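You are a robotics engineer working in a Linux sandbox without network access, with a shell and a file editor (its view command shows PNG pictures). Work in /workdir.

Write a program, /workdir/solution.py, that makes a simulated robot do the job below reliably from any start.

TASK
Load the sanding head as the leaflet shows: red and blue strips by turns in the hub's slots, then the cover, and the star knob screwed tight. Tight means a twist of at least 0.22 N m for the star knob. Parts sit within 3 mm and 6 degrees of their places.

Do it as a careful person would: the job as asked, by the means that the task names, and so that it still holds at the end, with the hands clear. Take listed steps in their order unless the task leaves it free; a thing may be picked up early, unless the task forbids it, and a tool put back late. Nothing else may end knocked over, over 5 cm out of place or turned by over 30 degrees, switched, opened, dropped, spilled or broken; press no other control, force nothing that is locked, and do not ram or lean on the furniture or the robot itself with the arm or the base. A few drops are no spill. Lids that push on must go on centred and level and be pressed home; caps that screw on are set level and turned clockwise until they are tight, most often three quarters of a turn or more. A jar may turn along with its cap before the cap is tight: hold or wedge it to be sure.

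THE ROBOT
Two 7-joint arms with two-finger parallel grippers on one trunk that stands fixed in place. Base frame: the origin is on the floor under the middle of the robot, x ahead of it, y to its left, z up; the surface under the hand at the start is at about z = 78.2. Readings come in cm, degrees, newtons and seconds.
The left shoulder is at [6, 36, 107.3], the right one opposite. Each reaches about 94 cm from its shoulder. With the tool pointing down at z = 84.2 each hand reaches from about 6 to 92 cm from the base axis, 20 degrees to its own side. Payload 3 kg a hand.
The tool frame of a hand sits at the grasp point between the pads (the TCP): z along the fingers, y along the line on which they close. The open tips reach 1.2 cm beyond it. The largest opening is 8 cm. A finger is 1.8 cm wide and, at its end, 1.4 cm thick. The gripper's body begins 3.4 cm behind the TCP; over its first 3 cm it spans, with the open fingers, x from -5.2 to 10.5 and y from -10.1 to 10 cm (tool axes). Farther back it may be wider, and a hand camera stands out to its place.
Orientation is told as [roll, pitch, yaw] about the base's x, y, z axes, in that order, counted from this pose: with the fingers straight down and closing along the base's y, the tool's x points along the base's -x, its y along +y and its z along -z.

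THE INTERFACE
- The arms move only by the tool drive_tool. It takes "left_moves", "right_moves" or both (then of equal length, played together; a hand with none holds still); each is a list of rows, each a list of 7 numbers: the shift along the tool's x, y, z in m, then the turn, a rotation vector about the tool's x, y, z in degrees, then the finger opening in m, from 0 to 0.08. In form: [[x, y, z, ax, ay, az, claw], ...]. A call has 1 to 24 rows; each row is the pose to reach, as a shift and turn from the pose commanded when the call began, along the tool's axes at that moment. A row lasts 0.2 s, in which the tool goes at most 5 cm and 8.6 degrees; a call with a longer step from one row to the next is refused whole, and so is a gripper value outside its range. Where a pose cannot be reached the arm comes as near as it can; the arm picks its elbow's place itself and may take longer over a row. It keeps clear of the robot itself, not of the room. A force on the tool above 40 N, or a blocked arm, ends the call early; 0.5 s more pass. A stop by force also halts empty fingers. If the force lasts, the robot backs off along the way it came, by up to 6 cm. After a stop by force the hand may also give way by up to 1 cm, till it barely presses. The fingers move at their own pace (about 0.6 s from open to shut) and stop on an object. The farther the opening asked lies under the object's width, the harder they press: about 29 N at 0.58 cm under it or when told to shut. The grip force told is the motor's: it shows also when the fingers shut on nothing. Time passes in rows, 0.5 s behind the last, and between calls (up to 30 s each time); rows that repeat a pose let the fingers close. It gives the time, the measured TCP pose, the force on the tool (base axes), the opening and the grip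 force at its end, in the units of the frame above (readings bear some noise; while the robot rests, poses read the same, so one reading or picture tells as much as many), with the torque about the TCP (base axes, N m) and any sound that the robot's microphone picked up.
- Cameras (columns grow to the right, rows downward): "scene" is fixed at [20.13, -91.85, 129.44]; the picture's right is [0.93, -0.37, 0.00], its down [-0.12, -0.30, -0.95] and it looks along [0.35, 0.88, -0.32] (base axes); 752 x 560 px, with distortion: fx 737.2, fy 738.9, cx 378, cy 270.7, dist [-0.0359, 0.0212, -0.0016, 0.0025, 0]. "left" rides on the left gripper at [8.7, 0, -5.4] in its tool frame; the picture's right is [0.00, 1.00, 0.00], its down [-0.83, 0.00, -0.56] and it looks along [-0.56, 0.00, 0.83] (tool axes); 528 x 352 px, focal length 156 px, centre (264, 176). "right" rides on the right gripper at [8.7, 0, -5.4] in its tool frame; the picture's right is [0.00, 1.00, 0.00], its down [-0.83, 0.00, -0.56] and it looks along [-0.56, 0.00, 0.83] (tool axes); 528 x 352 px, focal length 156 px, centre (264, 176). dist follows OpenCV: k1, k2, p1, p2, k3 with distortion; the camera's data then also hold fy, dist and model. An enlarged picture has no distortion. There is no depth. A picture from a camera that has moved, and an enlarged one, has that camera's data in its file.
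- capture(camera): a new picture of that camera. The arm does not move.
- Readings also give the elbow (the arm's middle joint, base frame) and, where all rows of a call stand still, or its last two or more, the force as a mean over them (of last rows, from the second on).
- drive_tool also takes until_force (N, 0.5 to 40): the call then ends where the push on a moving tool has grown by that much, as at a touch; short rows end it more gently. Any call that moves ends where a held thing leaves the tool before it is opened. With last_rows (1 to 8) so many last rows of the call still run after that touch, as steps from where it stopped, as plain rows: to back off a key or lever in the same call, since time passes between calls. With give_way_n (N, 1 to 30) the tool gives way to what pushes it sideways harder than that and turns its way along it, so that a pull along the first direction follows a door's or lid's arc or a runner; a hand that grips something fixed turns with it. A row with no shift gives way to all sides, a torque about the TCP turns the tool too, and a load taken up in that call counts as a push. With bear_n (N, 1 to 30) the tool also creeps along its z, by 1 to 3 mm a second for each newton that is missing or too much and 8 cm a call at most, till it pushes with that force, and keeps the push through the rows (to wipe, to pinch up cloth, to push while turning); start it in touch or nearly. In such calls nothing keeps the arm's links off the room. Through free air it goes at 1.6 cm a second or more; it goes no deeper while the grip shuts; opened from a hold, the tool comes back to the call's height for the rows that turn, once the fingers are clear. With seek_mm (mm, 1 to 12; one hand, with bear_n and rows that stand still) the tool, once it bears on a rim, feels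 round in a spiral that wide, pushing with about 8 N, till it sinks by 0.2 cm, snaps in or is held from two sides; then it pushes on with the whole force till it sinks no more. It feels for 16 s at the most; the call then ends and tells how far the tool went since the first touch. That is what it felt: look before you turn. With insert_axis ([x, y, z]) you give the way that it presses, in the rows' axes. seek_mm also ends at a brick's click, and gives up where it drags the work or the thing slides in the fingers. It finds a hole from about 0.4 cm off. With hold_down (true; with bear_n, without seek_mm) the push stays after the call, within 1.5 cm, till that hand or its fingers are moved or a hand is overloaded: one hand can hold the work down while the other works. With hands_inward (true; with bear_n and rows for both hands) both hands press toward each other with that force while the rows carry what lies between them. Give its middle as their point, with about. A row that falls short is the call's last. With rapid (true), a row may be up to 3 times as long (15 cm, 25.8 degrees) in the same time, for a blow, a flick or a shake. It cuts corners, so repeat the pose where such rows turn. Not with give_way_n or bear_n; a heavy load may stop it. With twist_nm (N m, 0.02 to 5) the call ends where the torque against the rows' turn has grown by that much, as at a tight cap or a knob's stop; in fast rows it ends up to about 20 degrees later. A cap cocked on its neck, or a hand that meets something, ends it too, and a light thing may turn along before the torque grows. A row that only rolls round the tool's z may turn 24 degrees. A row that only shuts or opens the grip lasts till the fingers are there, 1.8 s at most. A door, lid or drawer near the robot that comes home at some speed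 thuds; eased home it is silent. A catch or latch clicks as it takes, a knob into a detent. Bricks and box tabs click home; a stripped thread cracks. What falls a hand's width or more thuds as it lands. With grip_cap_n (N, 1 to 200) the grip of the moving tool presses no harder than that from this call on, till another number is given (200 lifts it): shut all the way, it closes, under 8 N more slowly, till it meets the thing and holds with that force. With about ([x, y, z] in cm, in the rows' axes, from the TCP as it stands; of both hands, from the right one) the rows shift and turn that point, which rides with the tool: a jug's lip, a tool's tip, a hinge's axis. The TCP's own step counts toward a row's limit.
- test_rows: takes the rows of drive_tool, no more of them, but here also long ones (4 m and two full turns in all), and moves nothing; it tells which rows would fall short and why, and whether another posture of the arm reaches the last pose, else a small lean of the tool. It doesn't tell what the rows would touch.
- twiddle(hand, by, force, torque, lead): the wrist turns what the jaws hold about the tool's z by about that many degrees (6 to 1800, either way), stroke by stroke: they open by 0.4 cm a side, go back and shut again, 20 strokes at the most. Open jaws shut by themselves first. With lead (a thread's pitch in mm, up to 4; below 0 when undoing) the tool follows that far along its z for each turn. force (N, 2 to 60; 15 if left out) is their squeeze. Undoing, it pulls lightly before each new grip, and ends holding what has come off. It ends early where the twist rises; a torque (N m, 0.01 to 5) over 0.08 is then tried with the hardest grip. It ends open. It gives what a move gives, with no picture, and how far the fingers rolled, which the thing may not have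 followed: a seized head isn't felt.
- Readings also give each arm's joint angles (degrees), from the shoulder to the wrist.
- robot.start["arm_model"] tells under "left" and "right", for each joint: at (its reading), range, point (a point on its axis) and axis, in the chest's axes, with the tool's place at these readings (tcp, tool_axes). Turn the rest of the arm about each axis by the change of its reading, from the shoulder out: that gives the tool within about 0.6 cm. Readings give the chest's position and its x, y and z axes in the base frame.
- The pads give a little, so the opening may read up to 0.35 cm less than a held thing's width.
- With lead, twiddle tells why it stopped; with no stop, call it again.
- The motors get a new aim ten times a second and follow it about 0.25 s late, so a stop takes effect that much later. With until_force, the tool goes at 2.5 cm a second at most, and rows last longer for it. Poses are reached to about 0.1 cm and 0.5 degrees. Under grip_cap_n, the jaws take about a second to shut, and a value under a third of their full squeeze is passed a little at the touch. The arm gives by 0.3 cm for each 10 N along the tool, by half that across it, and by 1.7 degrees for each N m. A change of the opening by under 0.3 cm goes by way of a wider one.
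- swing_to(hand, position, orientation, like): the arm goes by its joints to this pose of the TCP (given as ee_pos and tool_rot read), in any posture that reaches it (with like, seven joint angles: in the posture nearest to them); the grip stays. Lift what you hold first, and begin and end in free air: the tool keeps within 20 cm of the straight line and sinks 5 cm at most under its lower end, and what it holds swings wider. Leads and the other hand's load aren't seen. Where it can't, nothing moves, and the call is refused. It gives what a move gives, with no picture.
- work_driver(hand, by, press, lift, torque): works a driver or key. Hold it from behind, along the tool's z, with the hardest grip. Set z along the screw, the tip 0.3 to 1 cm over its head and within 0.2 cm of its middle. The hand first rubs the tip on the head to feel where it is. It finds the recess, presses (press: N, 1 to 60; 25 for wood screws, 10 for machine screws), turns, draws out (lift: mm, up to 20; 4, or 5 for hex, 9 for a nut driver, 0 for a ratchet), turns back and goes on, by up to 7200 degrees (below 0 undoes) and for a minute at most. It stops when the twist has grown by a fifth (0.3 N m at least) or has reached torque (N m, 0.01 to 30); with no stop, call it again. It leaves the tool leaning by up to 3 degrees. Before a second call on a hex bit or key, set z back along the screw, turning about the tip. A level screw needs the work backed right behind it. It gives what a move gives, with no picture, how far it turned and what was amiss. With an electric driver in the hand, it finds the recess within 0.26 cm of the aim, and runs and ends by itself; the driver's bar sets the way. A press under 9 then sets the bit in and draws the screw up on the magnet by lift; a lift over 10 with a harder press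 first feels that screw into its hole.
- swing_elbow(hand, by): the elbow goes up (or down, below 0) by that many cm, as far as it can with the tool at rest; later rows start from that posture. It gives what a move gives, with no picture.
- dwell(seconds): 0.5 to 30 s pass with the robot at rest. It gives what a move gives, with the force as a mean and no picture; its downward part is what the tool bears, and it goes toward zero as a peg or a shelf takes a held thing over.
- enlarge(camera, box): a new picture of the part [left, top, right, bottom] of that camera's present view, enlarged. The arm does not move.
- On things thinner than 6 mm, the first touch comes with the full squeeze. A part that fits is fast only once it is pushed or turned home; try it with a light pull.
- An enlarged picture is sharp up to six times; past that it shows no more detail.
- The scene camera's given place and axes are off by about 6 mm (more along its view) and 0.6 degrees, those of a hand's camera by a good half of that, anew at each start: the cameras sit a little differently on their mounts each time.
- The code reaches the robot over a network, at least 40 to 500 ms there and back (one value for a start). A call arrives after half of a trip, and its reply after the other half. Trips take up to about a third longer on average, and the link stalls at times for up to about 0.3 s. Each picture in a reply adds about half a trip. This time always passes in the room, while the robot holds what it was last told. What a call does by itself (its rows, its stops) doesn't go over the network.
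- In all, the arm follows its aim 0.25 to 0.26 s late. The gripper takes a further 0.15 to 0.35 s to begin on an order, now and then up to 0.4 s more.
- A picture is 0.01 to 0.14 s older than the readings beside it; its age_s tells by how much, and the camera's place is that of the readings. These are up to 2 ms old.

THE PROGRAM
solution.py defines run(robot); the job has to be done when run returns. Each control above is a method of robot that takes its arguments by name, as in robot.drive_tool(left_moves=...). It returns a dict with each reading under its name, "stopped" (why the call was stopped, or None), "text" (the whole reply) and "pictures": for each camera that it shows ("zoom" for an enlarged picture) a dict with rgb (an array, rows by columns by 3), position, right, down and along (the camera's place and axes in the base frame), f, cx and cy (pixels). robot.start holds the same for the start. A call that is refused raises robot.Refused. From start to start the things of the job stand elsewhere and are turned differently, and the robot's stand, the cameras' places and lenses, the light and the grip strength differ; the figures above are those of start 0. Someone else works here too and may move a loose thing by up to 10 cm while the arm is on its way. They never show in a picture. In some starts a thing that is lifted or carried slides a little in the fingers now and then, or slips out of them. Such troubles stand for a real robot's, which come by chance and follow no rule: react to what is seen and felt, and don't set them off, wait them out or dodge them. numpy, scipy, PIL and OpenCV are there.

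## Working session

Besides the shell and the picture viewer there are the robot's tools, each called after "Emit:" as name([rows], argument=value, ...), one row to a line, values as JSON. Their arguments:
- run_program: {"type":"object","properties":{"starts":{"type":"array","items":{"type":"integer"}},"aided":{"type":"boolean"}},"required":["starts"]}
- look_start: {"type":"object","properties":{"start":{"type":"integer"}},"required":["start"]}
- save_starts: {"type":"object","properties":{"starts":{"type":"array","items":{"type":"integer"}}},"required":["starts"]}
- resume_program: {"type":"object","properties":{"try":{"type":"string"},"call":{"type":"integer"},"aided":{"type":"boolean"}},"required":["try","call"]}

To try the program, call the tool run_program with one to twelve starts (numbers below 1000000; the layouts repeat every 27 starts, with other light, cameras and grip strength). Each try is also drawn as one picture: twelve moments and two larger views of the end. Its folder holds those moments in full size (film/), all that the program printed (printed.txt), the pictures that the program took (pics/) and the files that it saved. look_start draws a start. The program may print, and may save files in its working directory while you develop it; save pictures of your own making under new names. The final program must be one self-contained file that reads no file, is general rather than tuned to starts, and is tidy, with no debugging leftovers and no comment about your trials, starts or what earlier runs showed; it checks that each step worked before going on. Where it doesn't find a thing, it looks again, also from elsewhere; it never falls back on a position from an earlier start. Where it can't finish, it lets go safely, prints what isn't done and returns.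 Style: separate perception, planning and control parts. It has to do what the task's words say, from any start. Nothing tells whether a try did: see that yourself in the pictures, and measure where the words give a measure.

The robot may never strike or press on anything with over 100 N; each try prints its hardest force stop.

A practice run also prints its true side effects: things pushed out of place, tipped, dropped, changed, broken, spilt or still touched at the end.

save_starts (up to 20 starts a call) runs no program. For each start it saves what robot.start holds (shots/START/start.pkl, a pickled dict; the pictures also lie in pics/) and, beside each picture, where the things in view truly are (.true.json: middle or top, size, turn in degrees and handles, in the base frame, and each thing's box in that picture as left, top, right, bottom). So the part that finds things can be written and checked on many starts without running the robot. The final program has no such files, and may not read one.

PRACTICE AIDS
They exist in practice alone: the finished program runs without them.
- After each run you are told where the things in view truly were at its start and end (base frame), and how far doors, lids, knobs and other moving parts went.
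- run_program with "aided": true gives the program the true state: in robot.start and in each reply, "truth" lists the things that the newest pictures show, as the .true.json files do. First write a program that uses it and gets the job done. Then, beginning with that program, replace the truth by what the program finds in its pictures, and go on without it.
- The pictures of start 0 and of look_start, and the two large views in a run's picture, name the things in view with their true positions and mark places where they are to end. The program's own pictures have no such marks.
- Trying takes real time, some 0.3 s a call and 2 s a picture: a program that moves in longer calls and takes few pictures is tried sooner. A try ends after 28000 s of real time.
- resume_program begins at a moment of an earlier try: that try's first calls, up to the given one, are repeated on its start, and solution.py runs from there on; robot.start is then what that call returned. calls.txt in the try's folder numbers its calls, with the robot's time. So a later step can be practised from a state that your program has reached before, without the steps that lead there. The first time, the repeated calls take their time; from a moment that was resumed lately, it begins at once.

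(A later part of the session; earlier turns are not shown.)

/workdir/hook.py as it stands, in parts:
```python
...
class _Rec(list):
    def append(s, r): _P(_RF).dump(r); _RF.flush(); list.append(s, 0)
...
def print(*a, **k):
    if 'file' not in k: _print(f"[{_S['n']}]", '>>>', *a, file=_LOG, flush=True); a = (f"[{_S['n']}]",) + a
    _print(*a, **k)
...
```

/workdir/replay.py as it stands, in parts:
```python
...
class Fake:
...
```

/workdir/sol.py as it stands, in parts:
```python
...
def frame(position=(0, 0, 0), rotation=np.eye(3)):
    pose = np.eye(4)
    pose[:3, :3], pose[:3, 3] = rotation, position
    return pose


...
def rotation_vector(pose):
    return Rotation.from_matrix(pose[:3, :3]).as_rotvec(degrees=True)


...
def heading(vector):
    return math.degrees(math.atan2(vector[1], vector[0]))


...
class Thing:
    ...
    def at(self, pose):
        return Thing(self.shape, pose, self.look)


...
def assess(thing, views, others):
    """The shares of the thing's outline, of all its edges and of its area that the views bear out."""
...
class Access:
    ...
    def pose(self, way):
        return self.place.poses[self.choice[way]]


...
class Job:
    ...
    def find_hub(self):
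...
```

```bash
cd /workdir && cat src/c_planning.py | head -c 29500
```

```text
# =============================================================================
# Planning: what is known of the bench, and which hand moves which part how
# =============================================================================

# ---- What the arms reach -----------------------------------------------------

SIDES = ("left", "right")
SIGN = {"left": 1, "right": -1}
SHOULDERS = {side: np.array([6.0, 36.0 * SIGN[side], 107.3]) for side in SIDES}
UPPER_ARM, FOREARM, WRIST_OFFSET, HAND_LENGTH = 32.66, 39.28, 8.8, 20.7
FULL_REACH = UPPER_ARM + FOREARM + HAND_LENGTH + 1
FOREARM_CRANK = math.radians(12.1)
ROLL_MIDDLE, ROLL_LIMIT = 45.0, 150.0
CROSSING_LIMIT = 21.0        # how far a hand may go over to the side where the other one is parked
HOVER = 4.5                  # the hand looks at a part from this far above its grasp
DOWN = turn(Y, 180)          # the tool with its fingers down and its camera toward the robot

# `spare` is the reach that is left, and `bend` the angle from the forearm to the hand.
Posture = namedtuple("Posture", "wrist outward spare bend")


def posture(side, positions, axes):
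    """How the arm stands, elbow up, with the TCP at these positions and the fingers along these axes."""
    forearm = flange = positions - HAND_LENGTH * axes - SHOULDERS[side]
    for _ in range(3):
        outward = unit(forearm - dot(forearm, axes)[..., None] * axes)
        outward *= np.sign(dot(outward, flange))[..., None]
        wrist = flange - WRIST_OFFSET * outward
        span = norm(wrist, axis=-1)
        cosine = np.clip((FOREARM ** 2 + span ** 2 - UPPER_ARM ** 2) / (2 * FOREARM * span), -1, 1)
        dip = (np.arccos(cosine) - np.arcsin(wrist[..., 2] / span) + FOREARM_CRANK)[..., None]
        forearm = unit(wrist * (1, 1, 0)) * np.cos(dip) - Z * np.sin(dip)
    bend = np.degrees(np.arctan2(dot(forearm, outward), dot(forearm, axes)))
    return Posture(wrist + SHOULDERS[side], outward, UPPER_ARM + FOREARM - span, bend)


def posture_at(side, tools):
    return posture(side, tools[..., :3, 3], tools[..., :3, 2])


def roll_of(side, tools):
    """How far the last joint is turned from the middle of its range; clockwise from above is positive."""
    outward = posture_at(side, tools).outward
    angle = np.degrees(np.arctan2(dot(outward, tools[..., :3, 1]), -dot(outward, tools[..., :3, 0])))
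    return wrapped(angle - ROLL_MIDDLE * SIGN[side])


def may_turn_over(side, positions, axes):
    """Whether the wrist might straighten and turn over as the fingers go from these axes to upright."""
    ahead = unit((positions - SHOULDERS[side]) * (1, 1, 0))
    return (dot(axes, ahead) > 0.72) | (posture(side, positions, unit(axes - Z)).bend < 5)


def within_reach(side, position, axis, roll):
    """The tool at a position with this roll, its fingers leaning outward from `axis` if the reach needs that."""
    outward = unit((position - SHOULDERS[side]) * (1, 1, 0))
    axes = unit(axis + np.linspace(0, 0.9, 91)[:, None] * outward)
    postures = posture(side, position, axes)
    least = np.argmax(postures.spare >= min(1.0, postures.spare.max()))
    x, z = -postures.outward[least], axes[least]
    return frame(position, np.column_stack([x, np.cross(z, x), z])) @ turn(Z, roll + ROLL_MIDDLE * SIGN[side])


def eased(side, tool):
    """The tool pose, leaning outward if the reach needs that."""
    if posture_at(side, tool).spare > 0.1:
        return tool
    return within_reach(side, tool[:3, 3], tool[:3, 2], roll_of(side, tool))


def nearer_side(position):
    return min(SIDES, key=lambda side: norm(position - SHOULDERS[side]))


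def reachable(position):
    return norm(position - SHOULDERS[nearer_side(position)]) < FULL_REACH


# ---- What is in the way ------------------------------------------------------

FINGER_SKIN, HAND_SKIN = FINGER.skin(0.3), HAND.skin(1.0)
HEAD_UNDERSIDE = np.concatenate([round_about(-SLOT_DEPTH * Z, 8.0), round_about((BENCH_Z - HUB_TOP_Z) * Z, 6.0)])
WRIST_SKIN = np.array([-6.5 * tip[:3, 2] for tip in directions(12, 90)])


def finger_points(tool, opening):
    return np.concatenate([apply(tool @ pose, FINGER_SKIN) for pose in finger_poses(opening)])


def body_points(tool, wrist):
    return np.concatenate([apply(tool, HAND_SKIN), wrist + WRIST_SKIN])


def backed_off(tool, distance):
    """The tool drawn back from a part: as nearly upward as the part between the pads allows."""
    closing = tool[:3, 1]
    return frame(distance * unit(Z - closing[2] * closing)) @ tool


class Obstacles:
    """A relief with three margins: for fingers at work, for the hand at work, and for travel.

    `failures` are tool poses at which something went wrong before.
    """

    def __init__(self, relief, failures=()):
        self.tight, self.near, self.wide = (relief.widened(margin) for margin in (0.2, 0.6, 1.6))
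        self.failures = failures

    def lift_to_travel(self, side, tool, opening, load=None):
        """How far the hand and its load have to rise to be well clear."""
        points = [finger_points(tool, opening), body_points(tool, posture_at(side, tool).wrist)]
        if load:
            points.append(apply(tool @ load.pose, PART_SKINS[load.look]))
        return max(0.0, self.wide.overlap(np.concatenate(points)) + 1.0)


def route(side, start, goal, opening, load, obstacles):
    """Tool poses that lead up, across and down to the goal, with the last joint within its range."""
    stops = [np.r_[pose[:2, 3], pose[:3, 2], roll_of(side, pose)] for pose in (start, goal)]
    if start[:3, 2] @ goal[:3, 2] < 0.8:            # upright between unlike leans, lest the wrist turn over
        stops.insert(1, np.mean(stops, 0) * (1, 1, 0, 0, 1, 1))
    steps = stops[:1]
    for stop in stops[1:]:
        change = stop - steps[-1]
        count = 2 + int(max(norm(change[:2]) / 3, norm(change[2:5]) / 0.12, abs(change[5]) / 6))
        steps += list(np.linspace(steps[-1], stop, count)[1:])
    level = max(start[2, 3], goal[2, 3])
    for _ in range(4):
        across = [within_reach(side, np.r_[step[:2], level], unit(step[2:5]), step[5]) for step in steps]
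        lift = max(obstacles.lift_to_travel(side, pose, opening, load) for pose in across)
        if lift < 0.1:
            break
        level += lift
    climbs, sinks = (int(level > pose[2, 3] + 1.5) for pose in (start, goal))      # repeats keep the corners sharp
    return across[:1] * climbs + across + across[-1:] * sinks + [goal]


def parking_pose(side, tool=DOWN):
    """Out of the other arm's way, with a roll not far from that of this tool pose."""
    position = np.array([42, 50 * SIGN[side], BENCH_Z + 26])
    return within_reach(side, position, -Z, np.clip(roll_of(side, tool), -60, 60))


def viewpoints(side, target, obstacles):
    """Three tool poses from which the hand's camera sees a point closely, from different sides."""
    poses = []
    for roll, aside in ((-105, 3), (0, -4), (105, 3)):
        pose = within_reach(side, np.r_[target[:2], max(target[2] + 7, BENCH_Z + 11)], -Z, roll)
        position = apply(pose, aside * Y)
        for _ in range(3):
            pose = within_reach(side, position, -Z, roll)
            position = position + obstacles.lift_to_travel(side, pose, 8.0) * Z
        poses.append(pose)
    return poses


def survey_poses(side, middle):
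    """Six tool poses from which the hand's camera sees its half of the bench round a point."""
    near = [(-10, y, 21, 0) for y in (32, 20, 8)]
    far = [(3, y, 23, -15) for y in (8, 20, 32)]
    poses = [frame((middle[0] + x, middle[1] + y * SIGN[side], BENCH_Z + z)) @ turn(Y, pitch) @ DOWN
             for x, y, z, pitch in far + near]
    return [eased(side, pose) for pose in poses]


# ---- What is known of the bench ----------------------------------------------

# `depth` is how far a part sinks into a seat or place, `leeway` how far short of that it may be let go,
# and `button` the point at which it can be pressed home.
Seat = namedtuple("Seat", "look pose depth leeway button")
Place = namedtuple("Place", "poses depth leeway seat", defaults=(0.0, 0.0, None))

SEATS = [Seat(BLUE if slot % 2 else RED, slot_seat(slot), SLOT_DEPTH, 3.0, (0.3, 0, STRIP_HEIGHT / 2))
         for slot in range(SLOTS)]
SEATS += [Seat(METAL, COVER_SEAT, STUD_HEIGHT, 0.0, (2.9, 0, -0.4)),
          Seat(BLACK, KNOB_SEAT, STUD_HEIGHT - COVER_HEIGHT, 0.7, None)]
COVER, KNOB = SLOTS, SLOTS + 1
OPEN_GROUND = 20.0           # this far before the hub both hands have room to lean


def spins(step):
    return np.array([turn(Z, angle) for angle in range(0, 360, step)])


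STRIP_FLIPS = np.array([np.eye(4), turn(X, 180)])
SYMMETRIES = {RED: STRIP_FLIPS, BLUE: STRIP_FLIPS, METAL: spins(15), BLACK: spins(60)}

# How a part can be left on the bench: attitude, step of the headings worth trying, and leeway.
STRIP_RESTS = [(turn(X, 90), 45, 1.2), (np.eye(4), 90, 0.0), (turn(Y, 90), 90, 0.0), (turn(Y, -90), 90, 0.0)]
RESTS = {RED: STRIP_RESTS, BLUE: STRIP_RESTS,
         METAL: [(np.eye(4), 360, 1.2), (raised(turn(X, 76), 1.0), 45, 0.0)],       # let go so, it falls boss up
         BLACK: [(np.eye(4), 360, 0.0), (turn(X, 59), 45, 0.3), (turn(X, 90), 45, 0.0)]}


def in_pocket(thing):
    return thing.look in (RED, BLUE) and abs(thing.pose[2, 2]) > 0.97 and abs(thing.position[2] - POCKET_Z) < 0.4


class Bench:
    """The hub, the boards, the loose and the fitted parts, and the heights of all else."""

    def __init__(self):
        self.hub = None
        self.middle = None           # where the hub was found
        self.boards, self.loose, self.pockets, self.failures = [], [], [], []
        self.fitted = {}             # seat number: its part's pose in the hub's frame
        self.clutter = Relief()
        self.berth = 0.6             # the clutter, known less well than the parts, gets this much more room

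    def fitted_part(self, seat):
        return part(SEATS[seat].look, self.hub.pose @ self.fitted[seat])

    def proud(self, seat):
        """How far above home a fitted part stands."""
        return self.fitted[seat][2, 3] - SEATS[seat].pose[2, 3]

    def things(self, but=None):
        """All known things, save the one that stands where `but` does."""
        things = [self.hub] + self.boards + self.loose + [self.fitted_part(seat) for seat in self.fitted]
        return [thing for thing in things
                if thing and not (but and thing.shape is but.shape and norm(thing.position - but.position) < 0.1)]

    def obstacles(self, but=None):
        return Obstacles(self.clutter.widened(self.berth).including(self.things(but)), self.failures)

    def supposing(self, **changes):
        """A copy that differs in these respects."""
        other = copy.copy(self)
        vars(other).update(changes)
        return other

    def overhung(self, thing):
        """Whether a part lies under a fitted one, so that it cannot be lifted straight up."""
        points = apply(thing.pose, PART_SKINS[thing.look])
        roof = Relief().including(map(self.fitted_part, self.fitted))
        return bool((roof.height(points[points[:, 2] < HUB_TOP_Z - SLOT_DEPTH - 0.2]) > BENCH_Z + 1).any())

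    def open_seats(self, look):
        return [number for number, seat in enumerate(SEATS) if seat.look == look and number not in self.fitted]

    def loose_parts(self, look):
        return [thing for thing in self.loose if thing.look == look]

    def missing(self, look):
        return len(self.open_seats(look)) > len(self.loose_parts(look))

    def add(self, thing):
        """Note a part that was found: as fitted if it stands in an open seat, else as loose."""
        self.clutter = self.clutter.without([thing])
        for number in self.open_seats(thing.look):
            for pose in inv(self.hub.pose) @ thing.pose @ SYMMETRIES[thing.look]:
                offset = inv(SEATS[number].pose) @ pose
                aligned = offset[2, 2] > 0.995 and (number >= SLOTS or offset[0, 0] > 0.98)
                if aligned and norm(offset[:2, 3]) < 0.5 and -0.5 < offset[2, 3] < SEATS[number].depth - 0.25:
                    self.fitted[number] = pose
                    return
        self.loose.append(thing)

    def note_pocket(self, thing):
        if in_pocket(thing) and all(norm(pose[:3, 3] - thing.position) > 2 for pose in self.pockets):
            self.pockets.append(frame((*thing.position[:2], POCKET_Z)) @ turn(Z, heading(thing.pose[:3, 0])))

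    def seat_place(self, number):
        seat = SEATS[number]
        poses = self.hub.pose @ seat.pose @ (STRIP_FLIPS if number < SLOTS else spins(15))
        return Place(poses, seat.depth, seat.leeway, number)

    def stopovers(self, look, obstacles):
        """Free places where a part can be set down, to be taken up by another grasp or the other hand."""
        places = []
        if look in (RED, BLUE):
            places += [Place(pose @ STRIP_FLIPS, POCKET_DEPTH) for pose in self.pockets
                       if all(norm(thing.position - pose[:3, 3]) > (4.2 if in_pocket(thing) else 7.0)
                              for thing in self.loose)]
        spots = lattice(self.middle[0] - OPEN_GROUND - (0, 5), [0, -8, 8, -16, 16], [BENCH_Z])
        patch = lattice(range(-3, 4), range(-3, 4), [0.1])
        free = [spot for spot in spots if obstacles.wide.overlap(spot + patch) < 0]
        for spot, (attitude, step, leeway) in itertools.product(free[:2], RESTS[look]):
            middle = frame(spot - (SHAPES[look].corners @ attitude[2, :3]).min() * Z)
            places += [Place(middle @ spin @ attitude @ SYMMETRIES[look], 0.0, leeway) for spin in spins(step)]
        return places


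# ---- How a part can be held --------------------------------------------------

# The tool's pose is in the part's frame; `grazing` fingers go on down until they touch what the part lies on.
Grasp = namedtuple("Grasp", "tool width opening cost grazing", defaults=(False,))

MAKESHIFT = 7.0              # the cost of grasps that serve only to take up a part that lies awkwardly


def lowest_tip(attitude):
    """From the TCP to the middle of the fingertips' lowest edge."""
    corners = apply(attitude, lattice(both(0.88), [0], [1.17]))
    return corners[corners[:, 2] < corners[:, 2].min() + 0.01].mean(0)


def strip_grasps():
    for down in (DOWN, turn(Z, 180) @ DOWN):
        by_ends = turn(Z, 90) @ down
        for lean, (x, z, cost) in itertools.product(range(-40, 41, 5), ((0.4, 1.6, 0.0), (1.3, 1.9, 0.7))):
            yield Grasp(frame((x, 0, z)) @ turn(Y, lean) @ down, 0.65, 1.7, cost)
        for lean in range(-60, 61, 5):
            yield Grasp(frame(2.05 * Z) @ turn(X, lean) @ by_ends, 5.15, 6.1, 3.0)
        for bearing, lean in itertools.product(range(-90, 91, 30), range(-45, 46, 15)):
            yield Grasp(turn(Y, bearing) @ frame(2.4 * Z) @ turn(Y, lean) @ down, 0.7, 1.8, MAKESHIFT)
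        for edge, lean in itertools.product((-90, 90), range(-60, 61, 10)):
            yield Grasp(turn(Y, edge) @ frame(2.2 * Z) @ turn(X, lean) @ by_ends, 4.85, 5.8, MAKESHIFT)
        for face in (-90, 90):
            for z, lean in itertools.product((0, 1.7), [*range(-80, 0, 10), *range(0, 60, 5), 60, 70, 80]):
                tool = turn(X, -lean * np.sign(face)) @ by_ends
                cost = 5.0 if z and 30 <= lean < 60 else MAKESHIFT
                yield Grasp(frame(z * Z) @ turn(X, face) @ frame(-lowest_tip(tool)) @ tool, 5.15, 6.1, cost, True)
            for x, lean in itertools.product((-1.2, 0.2, 1.6), range(-80, 81, 10)):
                tool = turn(Y, lean) @ down
                yield Grasp(frame(x * X) @ turn(X, face) @ frame(-lowest_tip(tool)) @ tool, 4.85, 5.8, MAKESHIFT, True)


def cover_grasps():
    for lean in range(-35, 36, 5):
        tool = turn(Y, lean) @ DOWN
        yield Grasp(frame((-0.18 - lowest_tip(tool)[2]) * Z) @ tool, 2.75, 4.2, 0.0)
    for lean in range(-180, 180, 6):
        yield Grasp(frame(-0.6 * Z) @ turn(Y, lean) @ frame(0.6 * Z) @ DOWN, 7.3, 8.0, 5.0)


def knob_grasps():
    leans = [*range(-170, -90, 10), *range(-90, 90, 5), *range(90, 181, 10)]
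    for lean, (spin, width, cost) in itertools.product(leans, ((0, 3.5, 0.0), (30, 4.0, 1.0))):
        back = 0.2 if abs(lean) <= 90 else 0.8
        yield Grasp(frame(0.7 * Z) @ turn(Z, spin) @ turn(Y, lean) @ frame(back * Z) @ DOWN, width, 5.4, cost)
    for lean, spin in itertools.product(range(-60, 61, 10), (0, 30)):       # by the stem
        tool = turn(Z, spin) @ turn(Y, lean) @ DOWN
        yield Grasp(turn(X, 180) @ frame((0.1 - lowest_tip(tool)[2]) * Z) @ tool, 1.9, 3.8, 3.0)


GRASPS = {RED: list(strip_grasps()), METAL: list(cover_grasps()), BLACK: list(knob_grasps())}
GRASPS[BLUE] = GRASPS[RED]
SCREWING = Grasp(frame(0.9 * Z) @ DOWN, 3.5, 6.0, 0.0)
STROKE = 180                 # how far the knob is turned at each grip
BY_STUD = Grasp(frame(1.65 * Z) @ DOWN, 0.8, 3.0, 0.0)       # in the hub's frame
BY_STUD_END = BY_STUD._replace(tool=frame(2.85 * Z) @ DOWN)  # above the cover


def pose_costs(side, tools, openings, rise, leeway, obstacles):
    """How awkward each tool pose is; infinite where the arm does not reach or the hand has no room."""
    low, high = posture_at(side, tools), posture_at(side, raised(tools, rise))
    spare, roll = np.minimum(low.spare, high.spare), np.abs(roll_of(side, tools))
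    lean = np.degrees(np.arccos(np.clip(-tools[..., 2, 2], -1, 1)))
    crossing = np.maximum(-SIGN[side] * tools[..., 1, 3], -SIGN[side] * low.wrist[..., 1])
    costs = np.minimum(lean ** 2 / 400, lean / 15) + 3 * np.exp(-spare) + np.exp(-spare / 10) + (roll / 140) ** 8
    costs += np.clip((25 - low.bend) / 10, 0, None)         # a straight wrist makes the roll unsure
    costs[(lean > 70) | (spare < 0.1) | (crossing > CROSSING_LIMIT)] = np.inf
    costs[(roll > ROLL_LIMIT) | (np.maximum(roll, 3 * lean) > 7 * low.bend)] = np.inf
    costs[may_turn_over(side, tools[..., :3, 3] + rise * Z, tools[..., :3, 2])] = np.inf
    for failure in obstacles.failures:
        alike = np.abs(tools[..., :3, 1] @ failure[:3, 1]) * (tools[..., :3, 2] @ failure[:3, 2]) > 0.93
        costs += 5.0 * alike * (norm(tools[..., :3, 3] - failure[:3, 3], axis=-1) < 2)
    for index in map(tuple, np.argwhere(np.isfinite(costs))):
        tool = tools[index]
        fingers, body = finger_points(tool, openings[index[-1]]), body_points(tool, low.wrist[index])
        lift = max(0.0, obstacles.tight.overlap(fingers))
        shifts = [(backed_off(tool, distance) - tool)[:3, 3] for distance in (1, 2.5, HOVER) if abs(tool[2, 1]) > 0.1]
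        if lift <= leeway and all(obstacles.near.overlap(body + shift) + 0.4 < lift for shift in [0] + shifts) \
                and all(obstacles.tight.overlap(fingers + shift) < lift for shift in shifts):
            costs[index] += np.clip(obstacles.wide.overlap(body) + 1.0 - lift, 0, 2)
        else:
            costs[index] = np.inf
    return costs


def cheapest(tools, opening, rise, leeway, obstacles, extra):
    """The best hand and tool pose, with `extra` costs for each hand and pose; None if there is none."""
    costs = extra + np.array([pose_costs(side, tools, [opening] * len(tools), rise, leeway, obstacles)
                              for side in SIDES])
    side, index = np.unravel_index(costs.argmin(), costs.shape)
    return (SIDES[side], tools[index]) if np.isfinite(costs.min()) else None


def pressing_pose(bench, seat):
    """The hand and the tool pose with which a shut finger holds a fitted part down at home."""
    button = bench.hub.pose @ SEATS[seat].pose @ frame(SEATS[seat].button)
    attitudes = np.array([spin @ turn(Y, lean) @ DOWN for spin in spins(15) for lean in range(-30, 31, 10)])
    tools = np.array([button @ frame(-lowest_tip(attitude)) @ attitude @ frame(-0.7 * Y) for attitude in attitudes])
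    askew = 3 * np.abs(attitudes[:, 0, 1])
    return cheapest(tools, 0.0, bench.proud(seat) + 1, 0.45, bench.obstacles(but=bench.fitted_part(seat)), askew)


def screwing_pose(bench):
    """The hand and the tool pose that hold the threaded knob along its axis, with room to roll on by a stroke."""
    knob = bench.fitted_part(KNOB)
    upright = frame((*bench.hub.position[:2], knob.position[2])) @ turn(Z, heading(knob.pose[:3, 0]))
    tools = upright @ SYMMETRIES[BLACK] @ SCREWING.tool
    rolls = np.array([(roll_of(side, tools) + STROKE / 2) / 50 for side in SIDES])
    return cheapest(tools, SCREWING.opening, 0.0, 0.0, bench.obstacles(but=knob), rolls ** 4)


# ---- Which hand takes which part, how, and where to --------------------------

Move = namedtuple("Move", "side thing start grasp place goal")
Drag = namedtuple("Drag", "side thing tool shift")
Carry = namedtuple("Carry", "side tool grasp shift")

HANDLING_COST = 6.0
HOPELESS = 1e4


class Access:
    """For each hand and grasp: the cheapest of a place's poses, and its cost."""

    def __init__(self, grasps, place, obstacles):
        tools = place.poses[:, None] @ np.array([grasp.tool for grasp in grasps])
        openings = [grasp.opening for grasp in grasps]
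        costs = np.array([pose_costs(side, tools, openings, max(place.depth + 3.0, HOVER), place.leeway, obstacles)
                          for side in SIDES])
        self.place, self.costs, self.choice = place, costs.min(1), costs.argmin(1)

    def pose(self, way):
        return self.place.poses[self.choice[way]]


def access_to(bench, thing, grasps, obstacles=None):
    place = Place(thing.pose @ SYMMETRIES[thing.look], POCKET_DEPTH)
    access = Access(grasps, place, obstacles or bench.obstacles(but=thing))
    access.costs[:, [grasp.grazing and abs(thing.pose[2, 1]) < 0.3 for grasp in grasps]] = np.inf
    if bench.overhung(thing):
        access.costs[:] = np.inf
    return access


def graspable(bench, thing, obstacles):
    return np.isfinite(access_to(bench, thing, GRASPS[thing.look], obstacles).costs).any()


def ordinary_grasps(look):
    return [grasp for grasp in GRASPS[look] if grasp.cost < MAKESHIFT]


def hemmed_in(bench, thing):
    return np.isinf(access_to(bench, thing, ordinary_grasps(thing.look)).costs).all()


def useful_grasps(bench, look):
    """The ordinary grasps, and the best makeshift ones for each strip that is out of its pocket or hemmed in."""
    grasps = ordinary_grasps(look)
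    makeshift = [grasp for grasp in GRASPS[look] if grasp.cost >= MAKESHIFT]
    for thing in bench.loose_parts(look):
        if makeshift and (not in_pocket(thing) or hemmed_in(bench, thing)):
            costs = access_to(bench, thing, makeshift).costs.min(0)
            grasps += [makeshift[k] for k in np.argsort(costs)[:30] if np.isfinite(costs[k])]
    return grasps


def first_moves(bench, look):
    """For each loose part that can be brought to a seat, the first move of its way there; the cheapest first."""
    grasps, things, obstacles = useful_grasps(bench, look), bench.loose_parts(look), bench.obstacles()
    fixed = HANDLING_COST + np.array([grasp.cost for grasp in grasps])
    starts = [access_to(bench, thing, grasps) for thing in things]
    seats = [Access(grasps, bench.seat_place(number), obstacles) for number in bench.open_seats(look)]

    def distances(sources, targets):
        return np.array([[norm((a.place.poses[0] - b.place.poses[0])[:3, 3]) for b in targets] for a in sources])

    def hops(sources, targets):
        costs = [[(a.costs + b.costs + fixed).min() for b in targets] for a in sources]
        return costs + distances(sources, targets) / 30

    def ways(stopovers):
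        """Gives each part a seat; a part with no way gets the nearest, which so stays open beside it."""
        targets = seats + stopovers
        onward = np.where(np.eye(len(targets), len(seats)), 0, np.inf)          # by target and seat
        if stopovers:
            links = hops(stopovers, targets)[:, :, None]
            for _ in range(3):
                onward[len(seats):] = (links + onward).min(1)
        totals = hops(starts, targets)[:, :, None] + onward                     # by part, first target and seat
        pairs = linear_sum_assignment(np.minimum(totals.min(1), HOPELESS + 3 * distances(starts, seats)))
        return [(totals[k, :, seat].min(), k, targets[totals[k, :, seat].argmin()]) for k, seat in zip(*pairs)]

    plans = ways([])
    if max(plans)[0] > 2.5 * HANDLING_COST:
        plans = ways([Access(grasps, place, obstacles) for place in bench.stopovers(look, obstacles)])
    for cost, k, target in sorted(plans):
        if np.isfinite(cost):
            way = np.unravel_index((starts[k].costs + target.costs + fixed).argmin(), target.costs.shape)
            yield Move(SIDES[way[0]], things[k], starts[k].pose(way), grasps[way[1]], target.place, target.pose(way))


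def helpful_shifts(bench, thing):
    """Level shifts that bring a part to where it can be taken up, or else into more open ground; the best first."""
    obstacles = bench.obstacles(but=thing)
    crowding = Relief(cv2.GaussianBlur(np.minimum(obstacles.wide.heights, HUB_TOP_Z), (0, 0), 4.5 / Relief.CELL))
    body = apply(thing.pose, 0.8 * PART_SKINS[thing.look])
    ground = bench.clutter.including([bench.hub] + bench.boards + [t for t in bench.loose if t is not thing])

    def blocked(shift):
        return np.mean(ground.height(body + shift) > body[:, 2] + 0.35)

    def awkwardness(shift):
        place = thing.position + shift
        stretch = norm(place - SHOULDERS[nearer_side(place)]) - 0.9 * FULL_REACH
        return crowding.height(place) + 0.04 * abs(place[0] - bench.middle[0] + OPEN_GROUND) + max(0.0, stretch)

    shifts = [np.r_[polar(length, angle), 0] for length in (2.5, 5.0) for angle in range(0, 360, 15)]
    free = [shift for shift in shifts if max(blocked(share * shift) for share in (0.3, 0.6, 1)) < blocked(0) + 0.02]
    free.sort(key=awkwardness)
    if not graspable(bench, thing, obstacles):
        yield from (shift for shift in free if graspable(bench, thing.at(frame(shift) @ thing.pose), obstacles))
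    yield from (shift for shift in free if awkwardness(shift) < awkwardness(0) - 0.02)


def drag_clear(bench, thing):
    """A way to draw a part that cannot be taken up into the open, with shut fingers pressed on it; or None."""
    obstacles, top = bench.obstacles(but=thing), Relief().including([thing])
    spots = thing.position + lattice((-1.7, 0, 1.7), (-1.7, 0, 1.7), [0])
    tools = [frame(spot - lowest_tip(attitude)) @ attitude for spot in spots[top.height(spots) > BENCH_Z + 0.1]
             for attitude in (spin @ turn(Y, lean) @ DOWN for spin in spins(15) for lean in range(-60, 61, 10))]
    if not tools:
        return None
    tools = np.array([raised(tool, top.overlap(finger_points(tool, 0.0))) for tool in tools])
    off_centre = norm(tools[:, :2] @ (0, 0, 1.17, 1) - thing.position[:2], axis=1) / 2

    def costs_at(side, poses):
        return pose_costs(side, poses, np.zeros(len(poses)), 2.0, 0.0, obstacles)

    at_start = {side: costs_at(side, tools) + off_centre for side in SIDES}
    for shift in helpful_shifts(bench, thing) if np.isfinite(list(at_start.values())).any() else ():
        options = []
        for side, costs in at_start.items():
            best = np.argsort(costs)[:min(150, np.isfinite(costs).sum())]
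            along = sum(costs_at(side, frame(share * shift) @ tools[best]) for share in (0.25, 0.5, 0.75, 1))
            options += [(cost, side, k) for cost, k in zip(costs[best] + along / 4, best) if np.isfinite(cost)]
        if options:
            _, side, k = min(options)
            return Drag(side, thing, tools[k], shift)
    return None


def carry_head(bench, goal):
    """A way to carry the head, by its stud or by the knob, just over the bench to a new position; or None."""
    if KNOB in bench.fitted:
        handles, grasp = bench.fitted_part(KNOB).pose @ SYMMETRIES[BLACK], SCREWING
    else:
        handles, grasp = bench.hub.pose @ spins(15), BY_STUD_END if COVER in bench.fitted else BY_STUD
    shift = goal - bench.hub.position
    obstacles = Obstacles(bench.clutter.including(bench.boards + bench.loose), bench.failures)
    underside = bench.hub.position + HEAD_UNDERSIDE
    leading = underside[HEAD_UNDERSIDE @ shift > 0]
    stations = [underside + shift + 0.2 * Z] + [leading + share * shift + Z for share in np.linspace(0.1, 1, 10)]
    if obstacles.near.overlap(np.concatenate(stations)) > 0:
        return None
    tools = np.concatenate([handles @ grasp.tool @ turn(Y, lean) for lean in range(-20, 21, 10)])
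    at_goal = np.array([pose_costs(side, frame(shift) @ tools, [grasp.opening] * len(tools), HOVER, 0.0, obstacles)
                        for side in SIDES])
    way = cheapest(tools, grasp.opening, HOVER, 0.0, obstacles, at_goal)
    return way and Carry(*way, grasp, shift)


def make_room(bench, thing):
    """A way to carry the head away from a part that it shuts in; or None."""
    def distance(position):
        return norm((position - thing.position)[:2])

    goals = [bench.middle + np.r_[polar(length, angle), 0] for length in (5, 10, 15) for angle in range(0, 360, 10)]
    goals = sorted((goal for goal in goals if distance(goal) > distance(bench.hub.position) + 3), key=distance)
    carry = next(filter(None, (carry_head(bench, goal) for goal in reversed(goals))), None)
    if carry:
        later = bench.supposing(hub=bench.hub.at(frame(carry.shift) @ bench.hub.pose))
        if any(first_moves(later, thing.look)) or drag_clear(later, thing):
            return carry
    return None


def soon_shut_in(bench, thing):
    """Whether no hand could tak
```

```bash
cd /workdir && cat src/c_planning.py | tail -c +29501; cat src/d_control.py
```

```text
e a part up any more once the slots are filled."""
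    return hemmed_in(bench.supposing(fitted={slot: SEATS[slot].pose for slot in range(SLOTS)}), thing)


def next_action(bench, looks):
    """What to do next for the loose parts of these looks, or None.

    The looks take their turns in order, but parts that have fallen or would be shut in go first, while there is room.
    """
    looks = [look for look in looks if bench.open_seats(look) and bench.loose_parts(look)]
    moves = {look: {move.thing: move for move in first_moves(bench, look)} for look in looks}

    def options():
        for thing in itertools.chain(*map(bench.loose_parts, looks)):
            if not in_pocket(thing):
                yield moves[thing.look].get(thing) or drag_clear(bench, thing)
            elif soon_shut_in(bench, thing):
                yield moves[thing.look].get(thing)
        for look in looks:
            yield from moves[look].values()
            yield from (make_room(bench, thing) for thing in bench.loose_parts(look))

    return next(filter(None, options()), None)


# =============================================================================
# Control: moving, gripping and taking pictures with one arm
# =============================================================================

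ROWS_PER_CALL = 24
FULL_OPENING = 8.0
THREAD_LEAD = 0.125


class Setback(Exception):
    """A step did not work out; the job looks again and plans anew."""


def between(start, goal, pace, turn_pace=7.0):
    """Poses along the straight way to the goal, one for each row."""
    step = inv(start) @ goal
    change = np.r_[step[:3, 3], rotation_vector(step)]
    count = max(1, math.ceil(max(norm(change[:3]) / pace, norm(change[3:]) / turn_pace)))
    return [start @ nudge(change * (k + 1) / count) for k in range(count)]


class Arm:
    """One arm with its gripper and camera. Moves count from the measured pose, so errors do not add up."""

    def __init__(self, robot, side):
        self.robot, self.side = robot, side
        self._read(robot.start)
        self.lens = View(robot.start["pictures"][side])
        self.mount = inv(self.pose) @ self.lens.pose
        self.mount_error = np.eye(4)
        self.opening = min(self.width, FULL_OPENING)
        self.load = None             # the held part, with its pose in the tool's frame
        self.usual_joints = list(robot.start[f"{side}_joint angles"])
        self.tangled = False         # whether a joint seems to be at its limit

    @property
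    def held(self):
        return self.load.at(self.pose @ self.load.pose)

    @property
    def _downward(self):
        return (-self.pose[2, :3]).tolist()

    def _read(self, reply):
        position, angles, self.width, self.moment, self.elbow = (
            reply[f"{self.side}_{name}"] for name in ("ee_pos", "tool_rot", "width", "moment", "elbow"))
        self.pose = frame(position, Rotation.from_euler("xyz", angles, degrees=True).as_matrix()) @ DOWN

    def _call(self, control, **arguments):
        try:
            return getattr(self.robot, control)(**arguments)
        except self.robot.Refused as refusal:
            raise Setback(f"{control} was refused: {refusal}") from refusal

    def _move(self, control, **arguments):
        """Move by one of the robot's controls; gives its reason if it stopped early."""
        reply = self._call(control, **arguments)
        self._read(reply)
        if self.load and (self.width < 0.3 or "left the tool" in (reply["stopped"] or "")):
            lost, self.load = self.load, None
            raise Setback(f"the {NAMES[lost.look]} slipped out of the fingers")
        return reply["stopped"]

    def _play(self, poses, **options):
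        """Run through the poses, a row each; gives the robot's reason if it stopped early."""
        for first in range(0, len(poses), ROWS_PER_CALL):
            batch = np.array(poses[first:first + ROWS_PER_CALL])
            rows = [np.r_[step[:3, 3] / 100, rotation_vector(step), self.opening / 100].tolist()
                    for step in inv(self.pose) @ batch]
            stopped = self._move("drive_tool", **{f"{self.side}_moves": rows}, **options)
            if stopped:
                return stopped
            distance, angle = gap(self.pose, batch[-1])
            if not options and (distance > 1.5 or angle > 3):
                self.tangled = angle > 15
                raise Setback(f"the {self.side} arm fell short by {distance:.1f} cm and {angle:.0f} degrees")
        return None

    def _through(self, legs):
        poses = [self.pose]
        for goal, pace in legs:
            poses += between(poses[-1], goal, pace)
        return poses[1:] + poses[-1:]

    # ---- Through free air ------------------------------------------------------

    def glide(self, *goals, pace=3.5):
        stopped = self._play(self._through((goal, pace) for goal in goals))
        if stopped:
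            raise Setback(f"the {self.side} arm was stopped: {stopped}")

    def rise(self, height):
        self.glide(raised(self.pose, height), pace=1.2)

    def withdraw(self):
        """Back away from what lies between or under the fingers."""
        self.glide(*(eased(self.side, backed_off(self.pose, share * HOVER)) for share in (0.5, 1.0)), pace=1.2)

    def travel(self, goal, obstacles, opening=None):
        """Go up, across and down to a pose; empty fingers take the new opening once they are clear."""
        if opening is not None:
            lift = obstacles.lift_to_travel(self.side, self.pose, max(opening, self.width))
            if lift > 0.8:
                self.glide(eased(self.side, raised(self.pose, lift)), pace=1.2)
            self.opening = opening
        self.glide(*route(self.side, self.pose, goal, max(self.opening, self.width), self.load, obstacles))

    def untangle(self, goal):
        """Creep up into free air, and go by the joints to a pose in the usual posture."""
        for _ in range(40):
            if self.pose[2, 3] > goal[2, 3] or self._play([raised(self.pose, k) for k in (1, 2, 3)], until_force=8):
                break
        if self.pose[2, 3] < goal[2, 3] - 5:
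            raise Setback(f"the {self.side} arm cannot rise")
        self.tangled = False
        angles = Rotation.from_matrix((goal @ DOWN)[:3, :3]).as_euler("xyz", degrees=True)
        self._move("swing_to", hand=self.side, position=goal[:3, 3].tolist(), orientation=angles.tolist(),
                   like=self.usual_joints)

    def raise_elbow(self):
        self._move("swing_elbow", hand=self.side, by=20)

    def open_to(self, opening):
        self.load, self.opening = None, opening
        self._play([self.pose])

    def let_go(self, opening):
        self.open_to(opening)
        self.withdraw()

    # ---- In touch ----------------------------------------------------------------

    def feel(self, legs, force):
        """Move along (pose, pace) legs until the tool meets something; tells whether it did."""
        poses = self._through(legs)
        stopped = self._play(poses, until_force=force)
        if not stopped and gap(self.pose, poses[-1])[0] > 0.25:         # a stretched arm lags
            stopped = self._play(self._through(legs[-1:]), until_force=force)
        return stopped is not None

    def insert(self, home, depth, short):
        """Lower the held part toward its home, feeling for the hole if need be; tells whether it went in.

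        The hole is `depth` deep, and the hand is to stay `short` above home.
        """
        stages = [(depth - 0.6, 0.15), (short + 0.35, 0.4)] if depth > 1.2 else []
        if short == 0:
            stages.append((-0.35, 0.15))

        def height():
            return self.pose[2, 3] - home[2, 3]

        def lower():
            self.feel([(raised(home, level), pace) for level, pace in stages if level < height()], 7.0)

        self.glide(raised(home, max(depth, short) + 0.35), pace=1.0)
        lower()
        if depth and height() > max(depth - 0.6, 0.8 * depth):
            self._play([self.pose] * 2, bear_n=8, seek_mm=4, insert_axis=self._downward)
            lower()
        beside = norm(self.pose[:2, 3] - home[:2, 3]) > 0.6
        return height() < max(short + 0.6, depth - 1.5) and not beside

    def holds_fast(self):
        """Whether the held part withstands a light pull."""
        level = self.pose[2, 3]
        return self.feel([(raised(self.pose, 0.9), 0.1)], 3.0) and self.pose[2, 3] < level + 0.3

    def drag(self, shift):
        """Draw along what the fingertips rest on."""
        self._play(between(self.pose, frame(shift) @ self.pose, 0.22), bear_n=4, insert_axis=self._downward)

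    def carry(self, shift):
        """Lift something heavy a little, move it and set it down."""
        goal = frame(shift) @ self.pose
        self.glide(raised(self.pose, 2.2), pace=0.3)
        self.glide(raised(goal, 1.2), pace=0.8)
        self.feel([(raised(goal, -1.0), 0.2)], 18.0)

    def spin_down(self, tool, distance):
        """Turn the knob down its thread by strokes that begin at a tool pose; tells whether it came to bear.

        The knob has about `distance` to go. If it bears, it is still held.
        """
        sink = THREAD_LEAD * STROKE / 360
        for stroke in range(1, math.ceil(distance / sink) + 6):
            self.open_to(0.0)
            if self.width < SCREWING.width - 0.35:
                raise Setback("the fingers did not close on the star knob")
            helix = [self.pose @ frame(share * sink * Z) @ turn(Z, share * STROKE) for share in np.arange(1, 13) / 12]
            if self._play(helix, twist_nm=0.1, give_way_n=3):
                return True
            self.open_to(SCREWING.opening)
            start = raised(tool, -min(stroke * sink, distance))
            self._play([start @ turn(Z, angle) for angle in np.linspace(STROKE, 0, 10)] + [start])
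        return False

    def tighten(self, wanted):
        """Turn on in small steps, pressing down so that the work stays put. Gives the twist reached, in N m."""
        self._play([self.pose] * 8, bear_n=20)
        level, highest = self.pose[2, 3], [0.0, 0.0]            # a twist counts once it was read twice
        for _ in range(22):
            self._play([self.pose @ turn(Z, angle) for angle in (1.2, 2.4, 3.5, 3.5)], bear_n=20)
            highest = sorted(highest + [-self.pose[:3, 2] @ self.moment])[1:]
            if highest[0] >= wanted or self.pose[2, 3] < level - 0.3 or roll_of(self.side, self.pose) > ROLL_LIMIT:
                break
        return highest[0]

    # ---- Pictures ------------------------------------------------------------------

    def look(self, points=None):
        """A view by the hand's camera: the whole picture, or enlarged so that it just takes in these points."""
        if points is None:
            picture = self._call("capture", camera=self.side)["pictures"][self.side]
        else:
            self.lens.pose = self.pose @ self.mount @ self.mount_error
            pixels = np.clip(self.lens.project(points), 8, self.lens.size - 8)
            box = np.r_[pixels.min(0) - 8, pixels.max(0) + 8].astype(int).tolist()
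            picture = self._call("enlarge", camera=self.side, box=box)["pictures"]["zoom"]
        self.pose = camera_pose(picture) @ inv(self.mount)
        return View(picture, self.mount_error, gripper_things(self.pose, self.width))
```

```bash
cd /workdir && cat replay.py; cat ed.py; cat lg.sh; ls; ls runs 2>/dev/null | tail -20
```

```text
# replay the survey of a run from its saved pictures
from dev import *
import sol,glob,json,sys
from PIL import Image
def load(p):
    d=json.load(open(p[:-4]+'.json')); d['rgb']=np.array(Image.open(p).convert('RGB')); d['name']=p.split('/')[-1]; return d
MOUNT=None
class Fake:
    class Refused(Exception): pass
    def __init__(s,run):
        ps=sorted(glob.glob(f'/workdir/runs/{run}/pics/*.png')); s.q=[p for p in ps if '/000_' not in p]
        st=pickle.load(open(sorted(glob.glob('/workdir/shots/*/start.pkl'))[0],'rb')); s.start=dict(st); s.start['pictures']={c:load(f'/workdir/runs/{run}/pics/000_{c}.png') for c in SIDES}
        s.mount={}; s.pose={}; s.w={c:8.0 for c in SIDES}
        for c in SIDES:
            tool=frame(st[c+'_ee_pos'],Rotation.from_euler('xyz',st[c+'_tool_rot'],degrees=True).as_matrix())@DOWN
            mount=s.mount[c]=inv(tool)@camera_pose(st['pictures'][c]); s.pose[c]=camera_pose(s.start['pictures'][c])@inv(mount)
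        s.start.update(s.read())
    def read(s):
        o={}
        for c in SIDES:
            o[c+'_ee_pos']=s.pose[c][:3,3].tolist(); o[c+'_tool_rot']=Rotation.from_matrix((s.pose[c]@DOWN)[:3,:3]).as_euler('xyz',degrees=True).tolist()
            o[c+'_width']=s.w[c]; o[c+'_moment']=[0,0,0]; o[c+'_elbow']=[0,0,140]
        o['stopped']=None; return o
    def drive_tool(s,**k):
        for c in SIDES:
            if c+'_moves' in k:
                r=np.array(k[c+'_moves'][-1]); s.pose[c]=s.pose[c]@nudge(np.r_[r[:3]*100,r[3:6]]); s.w[c]=r[6]*100
        return s.read()
    def capture(s,camera):
        p=s.q.pop(0); assert camera in p,(p,camera); return dict(pictures={camera:s.sync(camera,p)})
    def enlarge(s,camera,box):
        p=s.q.pop(0); assert 'zoom' in p,p; return dict(pictures={'zoom':s.sync(camera,p)})
    def sync(s,c,p):
        d=load(p); s.pose[c]=camera_pose(d)@inv(s.mount[c]); return d
if __name__=='__main__':
    _lp=sol.likely_places
    def lp(*a):
        r=_lp(*a); print('places',a[0],[(round(float(a),2),*np.round(b,1).tolist()) for a,b in r[:8]]); return r
    sol.likely_places=lp
    _bf=sol.best_fit
    def bf(*a,**k):
        t,f=_bf(*a,**k); print('  fit',sys._getframe(1).f_code.co_name,t.look,D(t),F(f)); return t,f
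    sol.best_fit=bf
    j=Job(Fake(sys.argv[1])); j.find_hub(); j.survey()
    for t in j.bench.loose: print(t.look,D(t))
    print(len(j.bench.boards), j.robot.q[0])
    Image.fromarray(cv2.resize(reliefim(j.bench.clutter.including(j.bench.things()))[150:450,100:550],None,fx=3,fy=3,interpolation=0)).save('m.png')
def sub(f,a,b,n=1):
    f='/workdir/'+{'a':'src/a_models.py','b':'src/b_perception.py','c':'src/c_planning.py','d':'src/d_control.py','e':'src/e_job.py'}.get(f,f)
    s=open(f).read(); assert s.count(a)==n,(f,a,s.count(a)); open(f,'w').write(s.replace(a,b))
#!/bin/bash
# lg.sh run from to [pattern]
awk -F'[][ ]' -v a=$2 -v b=$3 '$2>=a && $2<=b' runs/$1/log.txt | grep -E "${4:-.}" | sed -E 's/ t[0-9]+ r[0-9]+\]/]/; s/ +/ /g; s/glide<//; s/stopped in row/STOP/; s/\((right|left) hand\): //; s/true yaw/T/' | cut -c1-${W:-170}
b118.pkl
bias.py
build.sh
cal0.py
cal1.py
cal2.py
col0.py
db
db1.txt
db2.txt
dev.py
drop.py
ed.py
final_v1.py
fit0.py
fits.py
fix14.pkl
fix17.pkl
fix2.pkl
fix2b.pkl
fix3.pkl
hook.py
last.py
lay.py
lg.sh
lib0.py
lint.py
m.png
m2.png
m3.png
mc.py
mkdb.py
mont.py
nopic.py
p1.txt
p2.txt
pics
replay.py
res.py
resume.py
runs
shots
sol.py
solution.py
src
src_v1
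src_v2
src_v3
src_v4
st0.py
start0
summ.py
t1.py
t10.py
t11.py
t12.py
t13.py
t14.py
t15.py
t16.py
t17.py
t18.py
t2.py
t3.py
t4.py
t5.py
t5a.txt
t5b.txt
t6.py
t7.py
t8.py
t9.py
truth.py
tune.py
x1.py
x2.py
x3.py
x4.py
x5.py
x6.py
x7.py
y1.py
y10.py
y11.py
y2.py
y3.py
y4.py
y5.py
y6.py
y7.py
y8.py
y9.py
037_start111
037_start112
037_start113
037_start114
037_start115
037_start135
037_start136
037_start137
038_start116
038_start117
038_start118
038_start119
038_start120
038_start121
038_start122
038_start123
039_start118
039_start119
039_start121
039_start137
```

```bash
cd /workdir && cp -r src src_v5 && cat > z1.py <<'E'
from replay import *
import os
from multiprocessing import Pool
def one(run):
    out=[]
    _c=sol.calibrate
    def cal(s):
        m,h=_c(s)
        def check(s,m,h):
            r=[]
            for v,_ in s:
                v2=copy.copy(v); v2.pose=v.pose@m; r.append(assess(h,[v2],[]).outline)
            return np.round(r,2)
        line=f'{run} {h.position} {heading(h.pose[:3,0]):.1f} m {norm(m[:3,3]):.2f} {norm(rotation_vector(m)):.2f} {check(s,m,h)}'
        for d in ((0.3,0),(0,1.0)):
            v,hh=s[0]; v=copy.copy(v); T=frame((*d,0)); v.pose=T@v.pose; v.gripper=[g.at(T@g.pose) for g in v.gripper]; s2=[(v,hh.at(T@hh.pose))]+s[1:]
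            m2,h2=_c(s2); line+=f' | {norm((m2-m)[:3,3]):.2f} {check(s2,m2,h2).min()}'
        out.append(line); return m,h
    sol.calibrate=cal
    try:
        j=Job(Fake(run)); j.find_hub()
    except Exception as e: out.append(f'{run} {e!r}'[:100])
    sol.calibrate=_c
    return out
runs=[r for r in sorted(os.listdir('runs')) if r[:3] in('037','038') and os.path.exists(f'runs/{r}/pics/000_left.png')]
with Pool(4) as p:
    for o in p.map(one,runs): print('\n'.join(o))
E
nproc; time python z1.py
```

```text
2
037_start111 [77.54  0.02 86.8 ] -90.1 m 0.34 0.86 [1. 1. 1.] | 0.28 1.0 | 1.45 0.28
037_start111 [77.49 -0.08 86.8 ] -90.1 m 0.51 0.36 [1. 1. 1.] | 0.34 1.0 | 1.60 0.27
037_start112 [72.42  9.99 86.8 ] -90.0 m 0.76 0.46 [1. 1. 1.] | 0.34 1.0 | 1.45 0.24
037_start112 [72.56  9.98 86.8 ] -90.0 m 0.74 0.28 [1. 1. 1.] | 0.33 0.96 | 1.43 0.33
037_start113 [72.56  4.99 86.8 ] -90.0 m 0.40 0.28 [1. 1. 1.] | 0.35 0.99 | 1.76 0.21
037_start113 [72.45  5.   86.8 ] -90.1 m 0.63 0.28 [1. 1. 1.] | 0.31 0.79 | 1.36 0.32
037_start114 [67.56 -0.01 86.8 ] -89.8 m 0.55 0.22 [1. 1. 1.] | 0.35 0.87 | 1.77 0.25
037_start114 [67.45 -0.01 86.8 ] -89.7 m 0.20 0.30 [1. 1. 1.] | 0.31 0.8 | 1.51 0.27
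037_start115 [67.51 -5.05 86.8 ] -89.8 m 0.55 0.26 [1.   0.99 1.  ] | 0.35 0.9 | 1.63 0.26
037_start115 [67.52 -4.94 86.8 ] -90.2 m 0.64 0.36 [1. 1. 1.] | 0.27 1.0 | 1.49 0.26
037_start135 [67.52 10.03 86.8 ] -90.0 m 0.84 0.24 [1. 1. 1.] | 0.37 0.99 | 1.43 0.22
037_start135 [67.45  9.98 86.8 ] -89.9 m 0.38 0.35 [1.   1.   0.99] | 0.36 0.98 | 1.37 0.23
037_start136 [77.53 -9.98 86.8 ] -90.0 m 0.54 0.37 [1.   1.   0.99] | 0.32 0.95 | 1.04 0.2
037_start136 [ 77.43 -10.01  86.8 ] -89.9 m 0.67 0.15 [1. 1. 1.] | 0.29 0.99 | 1.75 0.24
037_start137 [67.47 -0.04 86.8 ] -89.8 m 0.22 0.64 [1. 1. 1.] | 0.34 0.98 | 1.64 0.26
037_start137 [67.57  0.02 86.8 ] -90.2 m 0.66 0.21 [1. 1. 1.] | 0.34 0.81 | 1.57 0.26
038_start116 [67.51  0.01 86.8 ] -90.1 m 0.18 0.31 [1. 1. 1.] | 0.32 0.92 | 1.71 0.27
038_start116 [67.49 -0.07 86.8 ] -90.3 m 0.52 0.34 [1. 1. 1.] | 0.31 0.95 | 1.49 0.25
038_start117 [67.5   5.04 86.8 ] -90.0 m 0.66 0.55 [1. 1. 1.] | 0.36 0.85 | 1.60 0.26
038_start117 [67.51  4.94 86.8 ] -90.3 m 0.36 0.31 [1. 1. 1.] | 0.33 0.99 | 1.57 0.22
038_start118 [67.47 -4.96 86.8 ] -90.0 m 0.43 0.32 [1. 1. 1.] | 0.31 0.84 | 1.80 0.27
038_start118 [67.47 -5.06 86.8 ] -90.3 m 0.30 0.50 [1. 1. 1.] | 0.29 1.0 | 1.56 0.26
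038_start119 [67.46 -4.98 86.8 ] -89.9 m 0.17 0.45 [1. 1. 1.] | 0.35 0.93 | 1.64 0.27
038_start119 [67.49 -5.08 86.8 ] -89.9 m 0.59 0.57 [1. 1. 1.] | 0.30 0.97 | 1.71 0.25
038_start120 [67.43  9.99 86.8 ] -90.1 m 0.42 0.36 [1. 1. 1.] | 0.36 0.96 | 1.79 0.26
038_start120 [67.57  9.99 86.8 ] -90.2 m 0.32 0.42 [1. 1. 1.] | 0.34 0.83 | 1.50 0.22
038_start121 [67.46  0.   86.8 ] -90.1 m 0.36 0.26 [1. 1. 1.] | 0.36 0.99 | 1.67 0.28
038_start121 [67.54 -0.07 86.8 ] -89.9 m 0.16 0.40 [0.99 1.   1.  ] | 0.32 0.95 | 1.53 0.26
038_start122 [72.48  9.93 86.8 ] -90.1 m 0.54 0.50 [1. 1. 1.] | 0.37 0.96 | 1.60 0.22
038_start122 [72.61  9.98 86.8 ] -90.0 m 0.35 0.20 [1. 1. 1.] | 0.32 0.88 | 1.28 0.31
038_start123 [67.51 -5.05 86.8 ] -90.0 m 0.46 0.37 [1. 1. 1.] | 0.35 0.98 | 1.81 0.29
038_start123 [67.5  -4.96 86.8 ] -90.1 m 0.20 0.37 [1. 1. 1.] | 0.29 1.0 | 1.57 0.24
real	0m49.157s
user	1m33.887s
sys	0m3.023s
```

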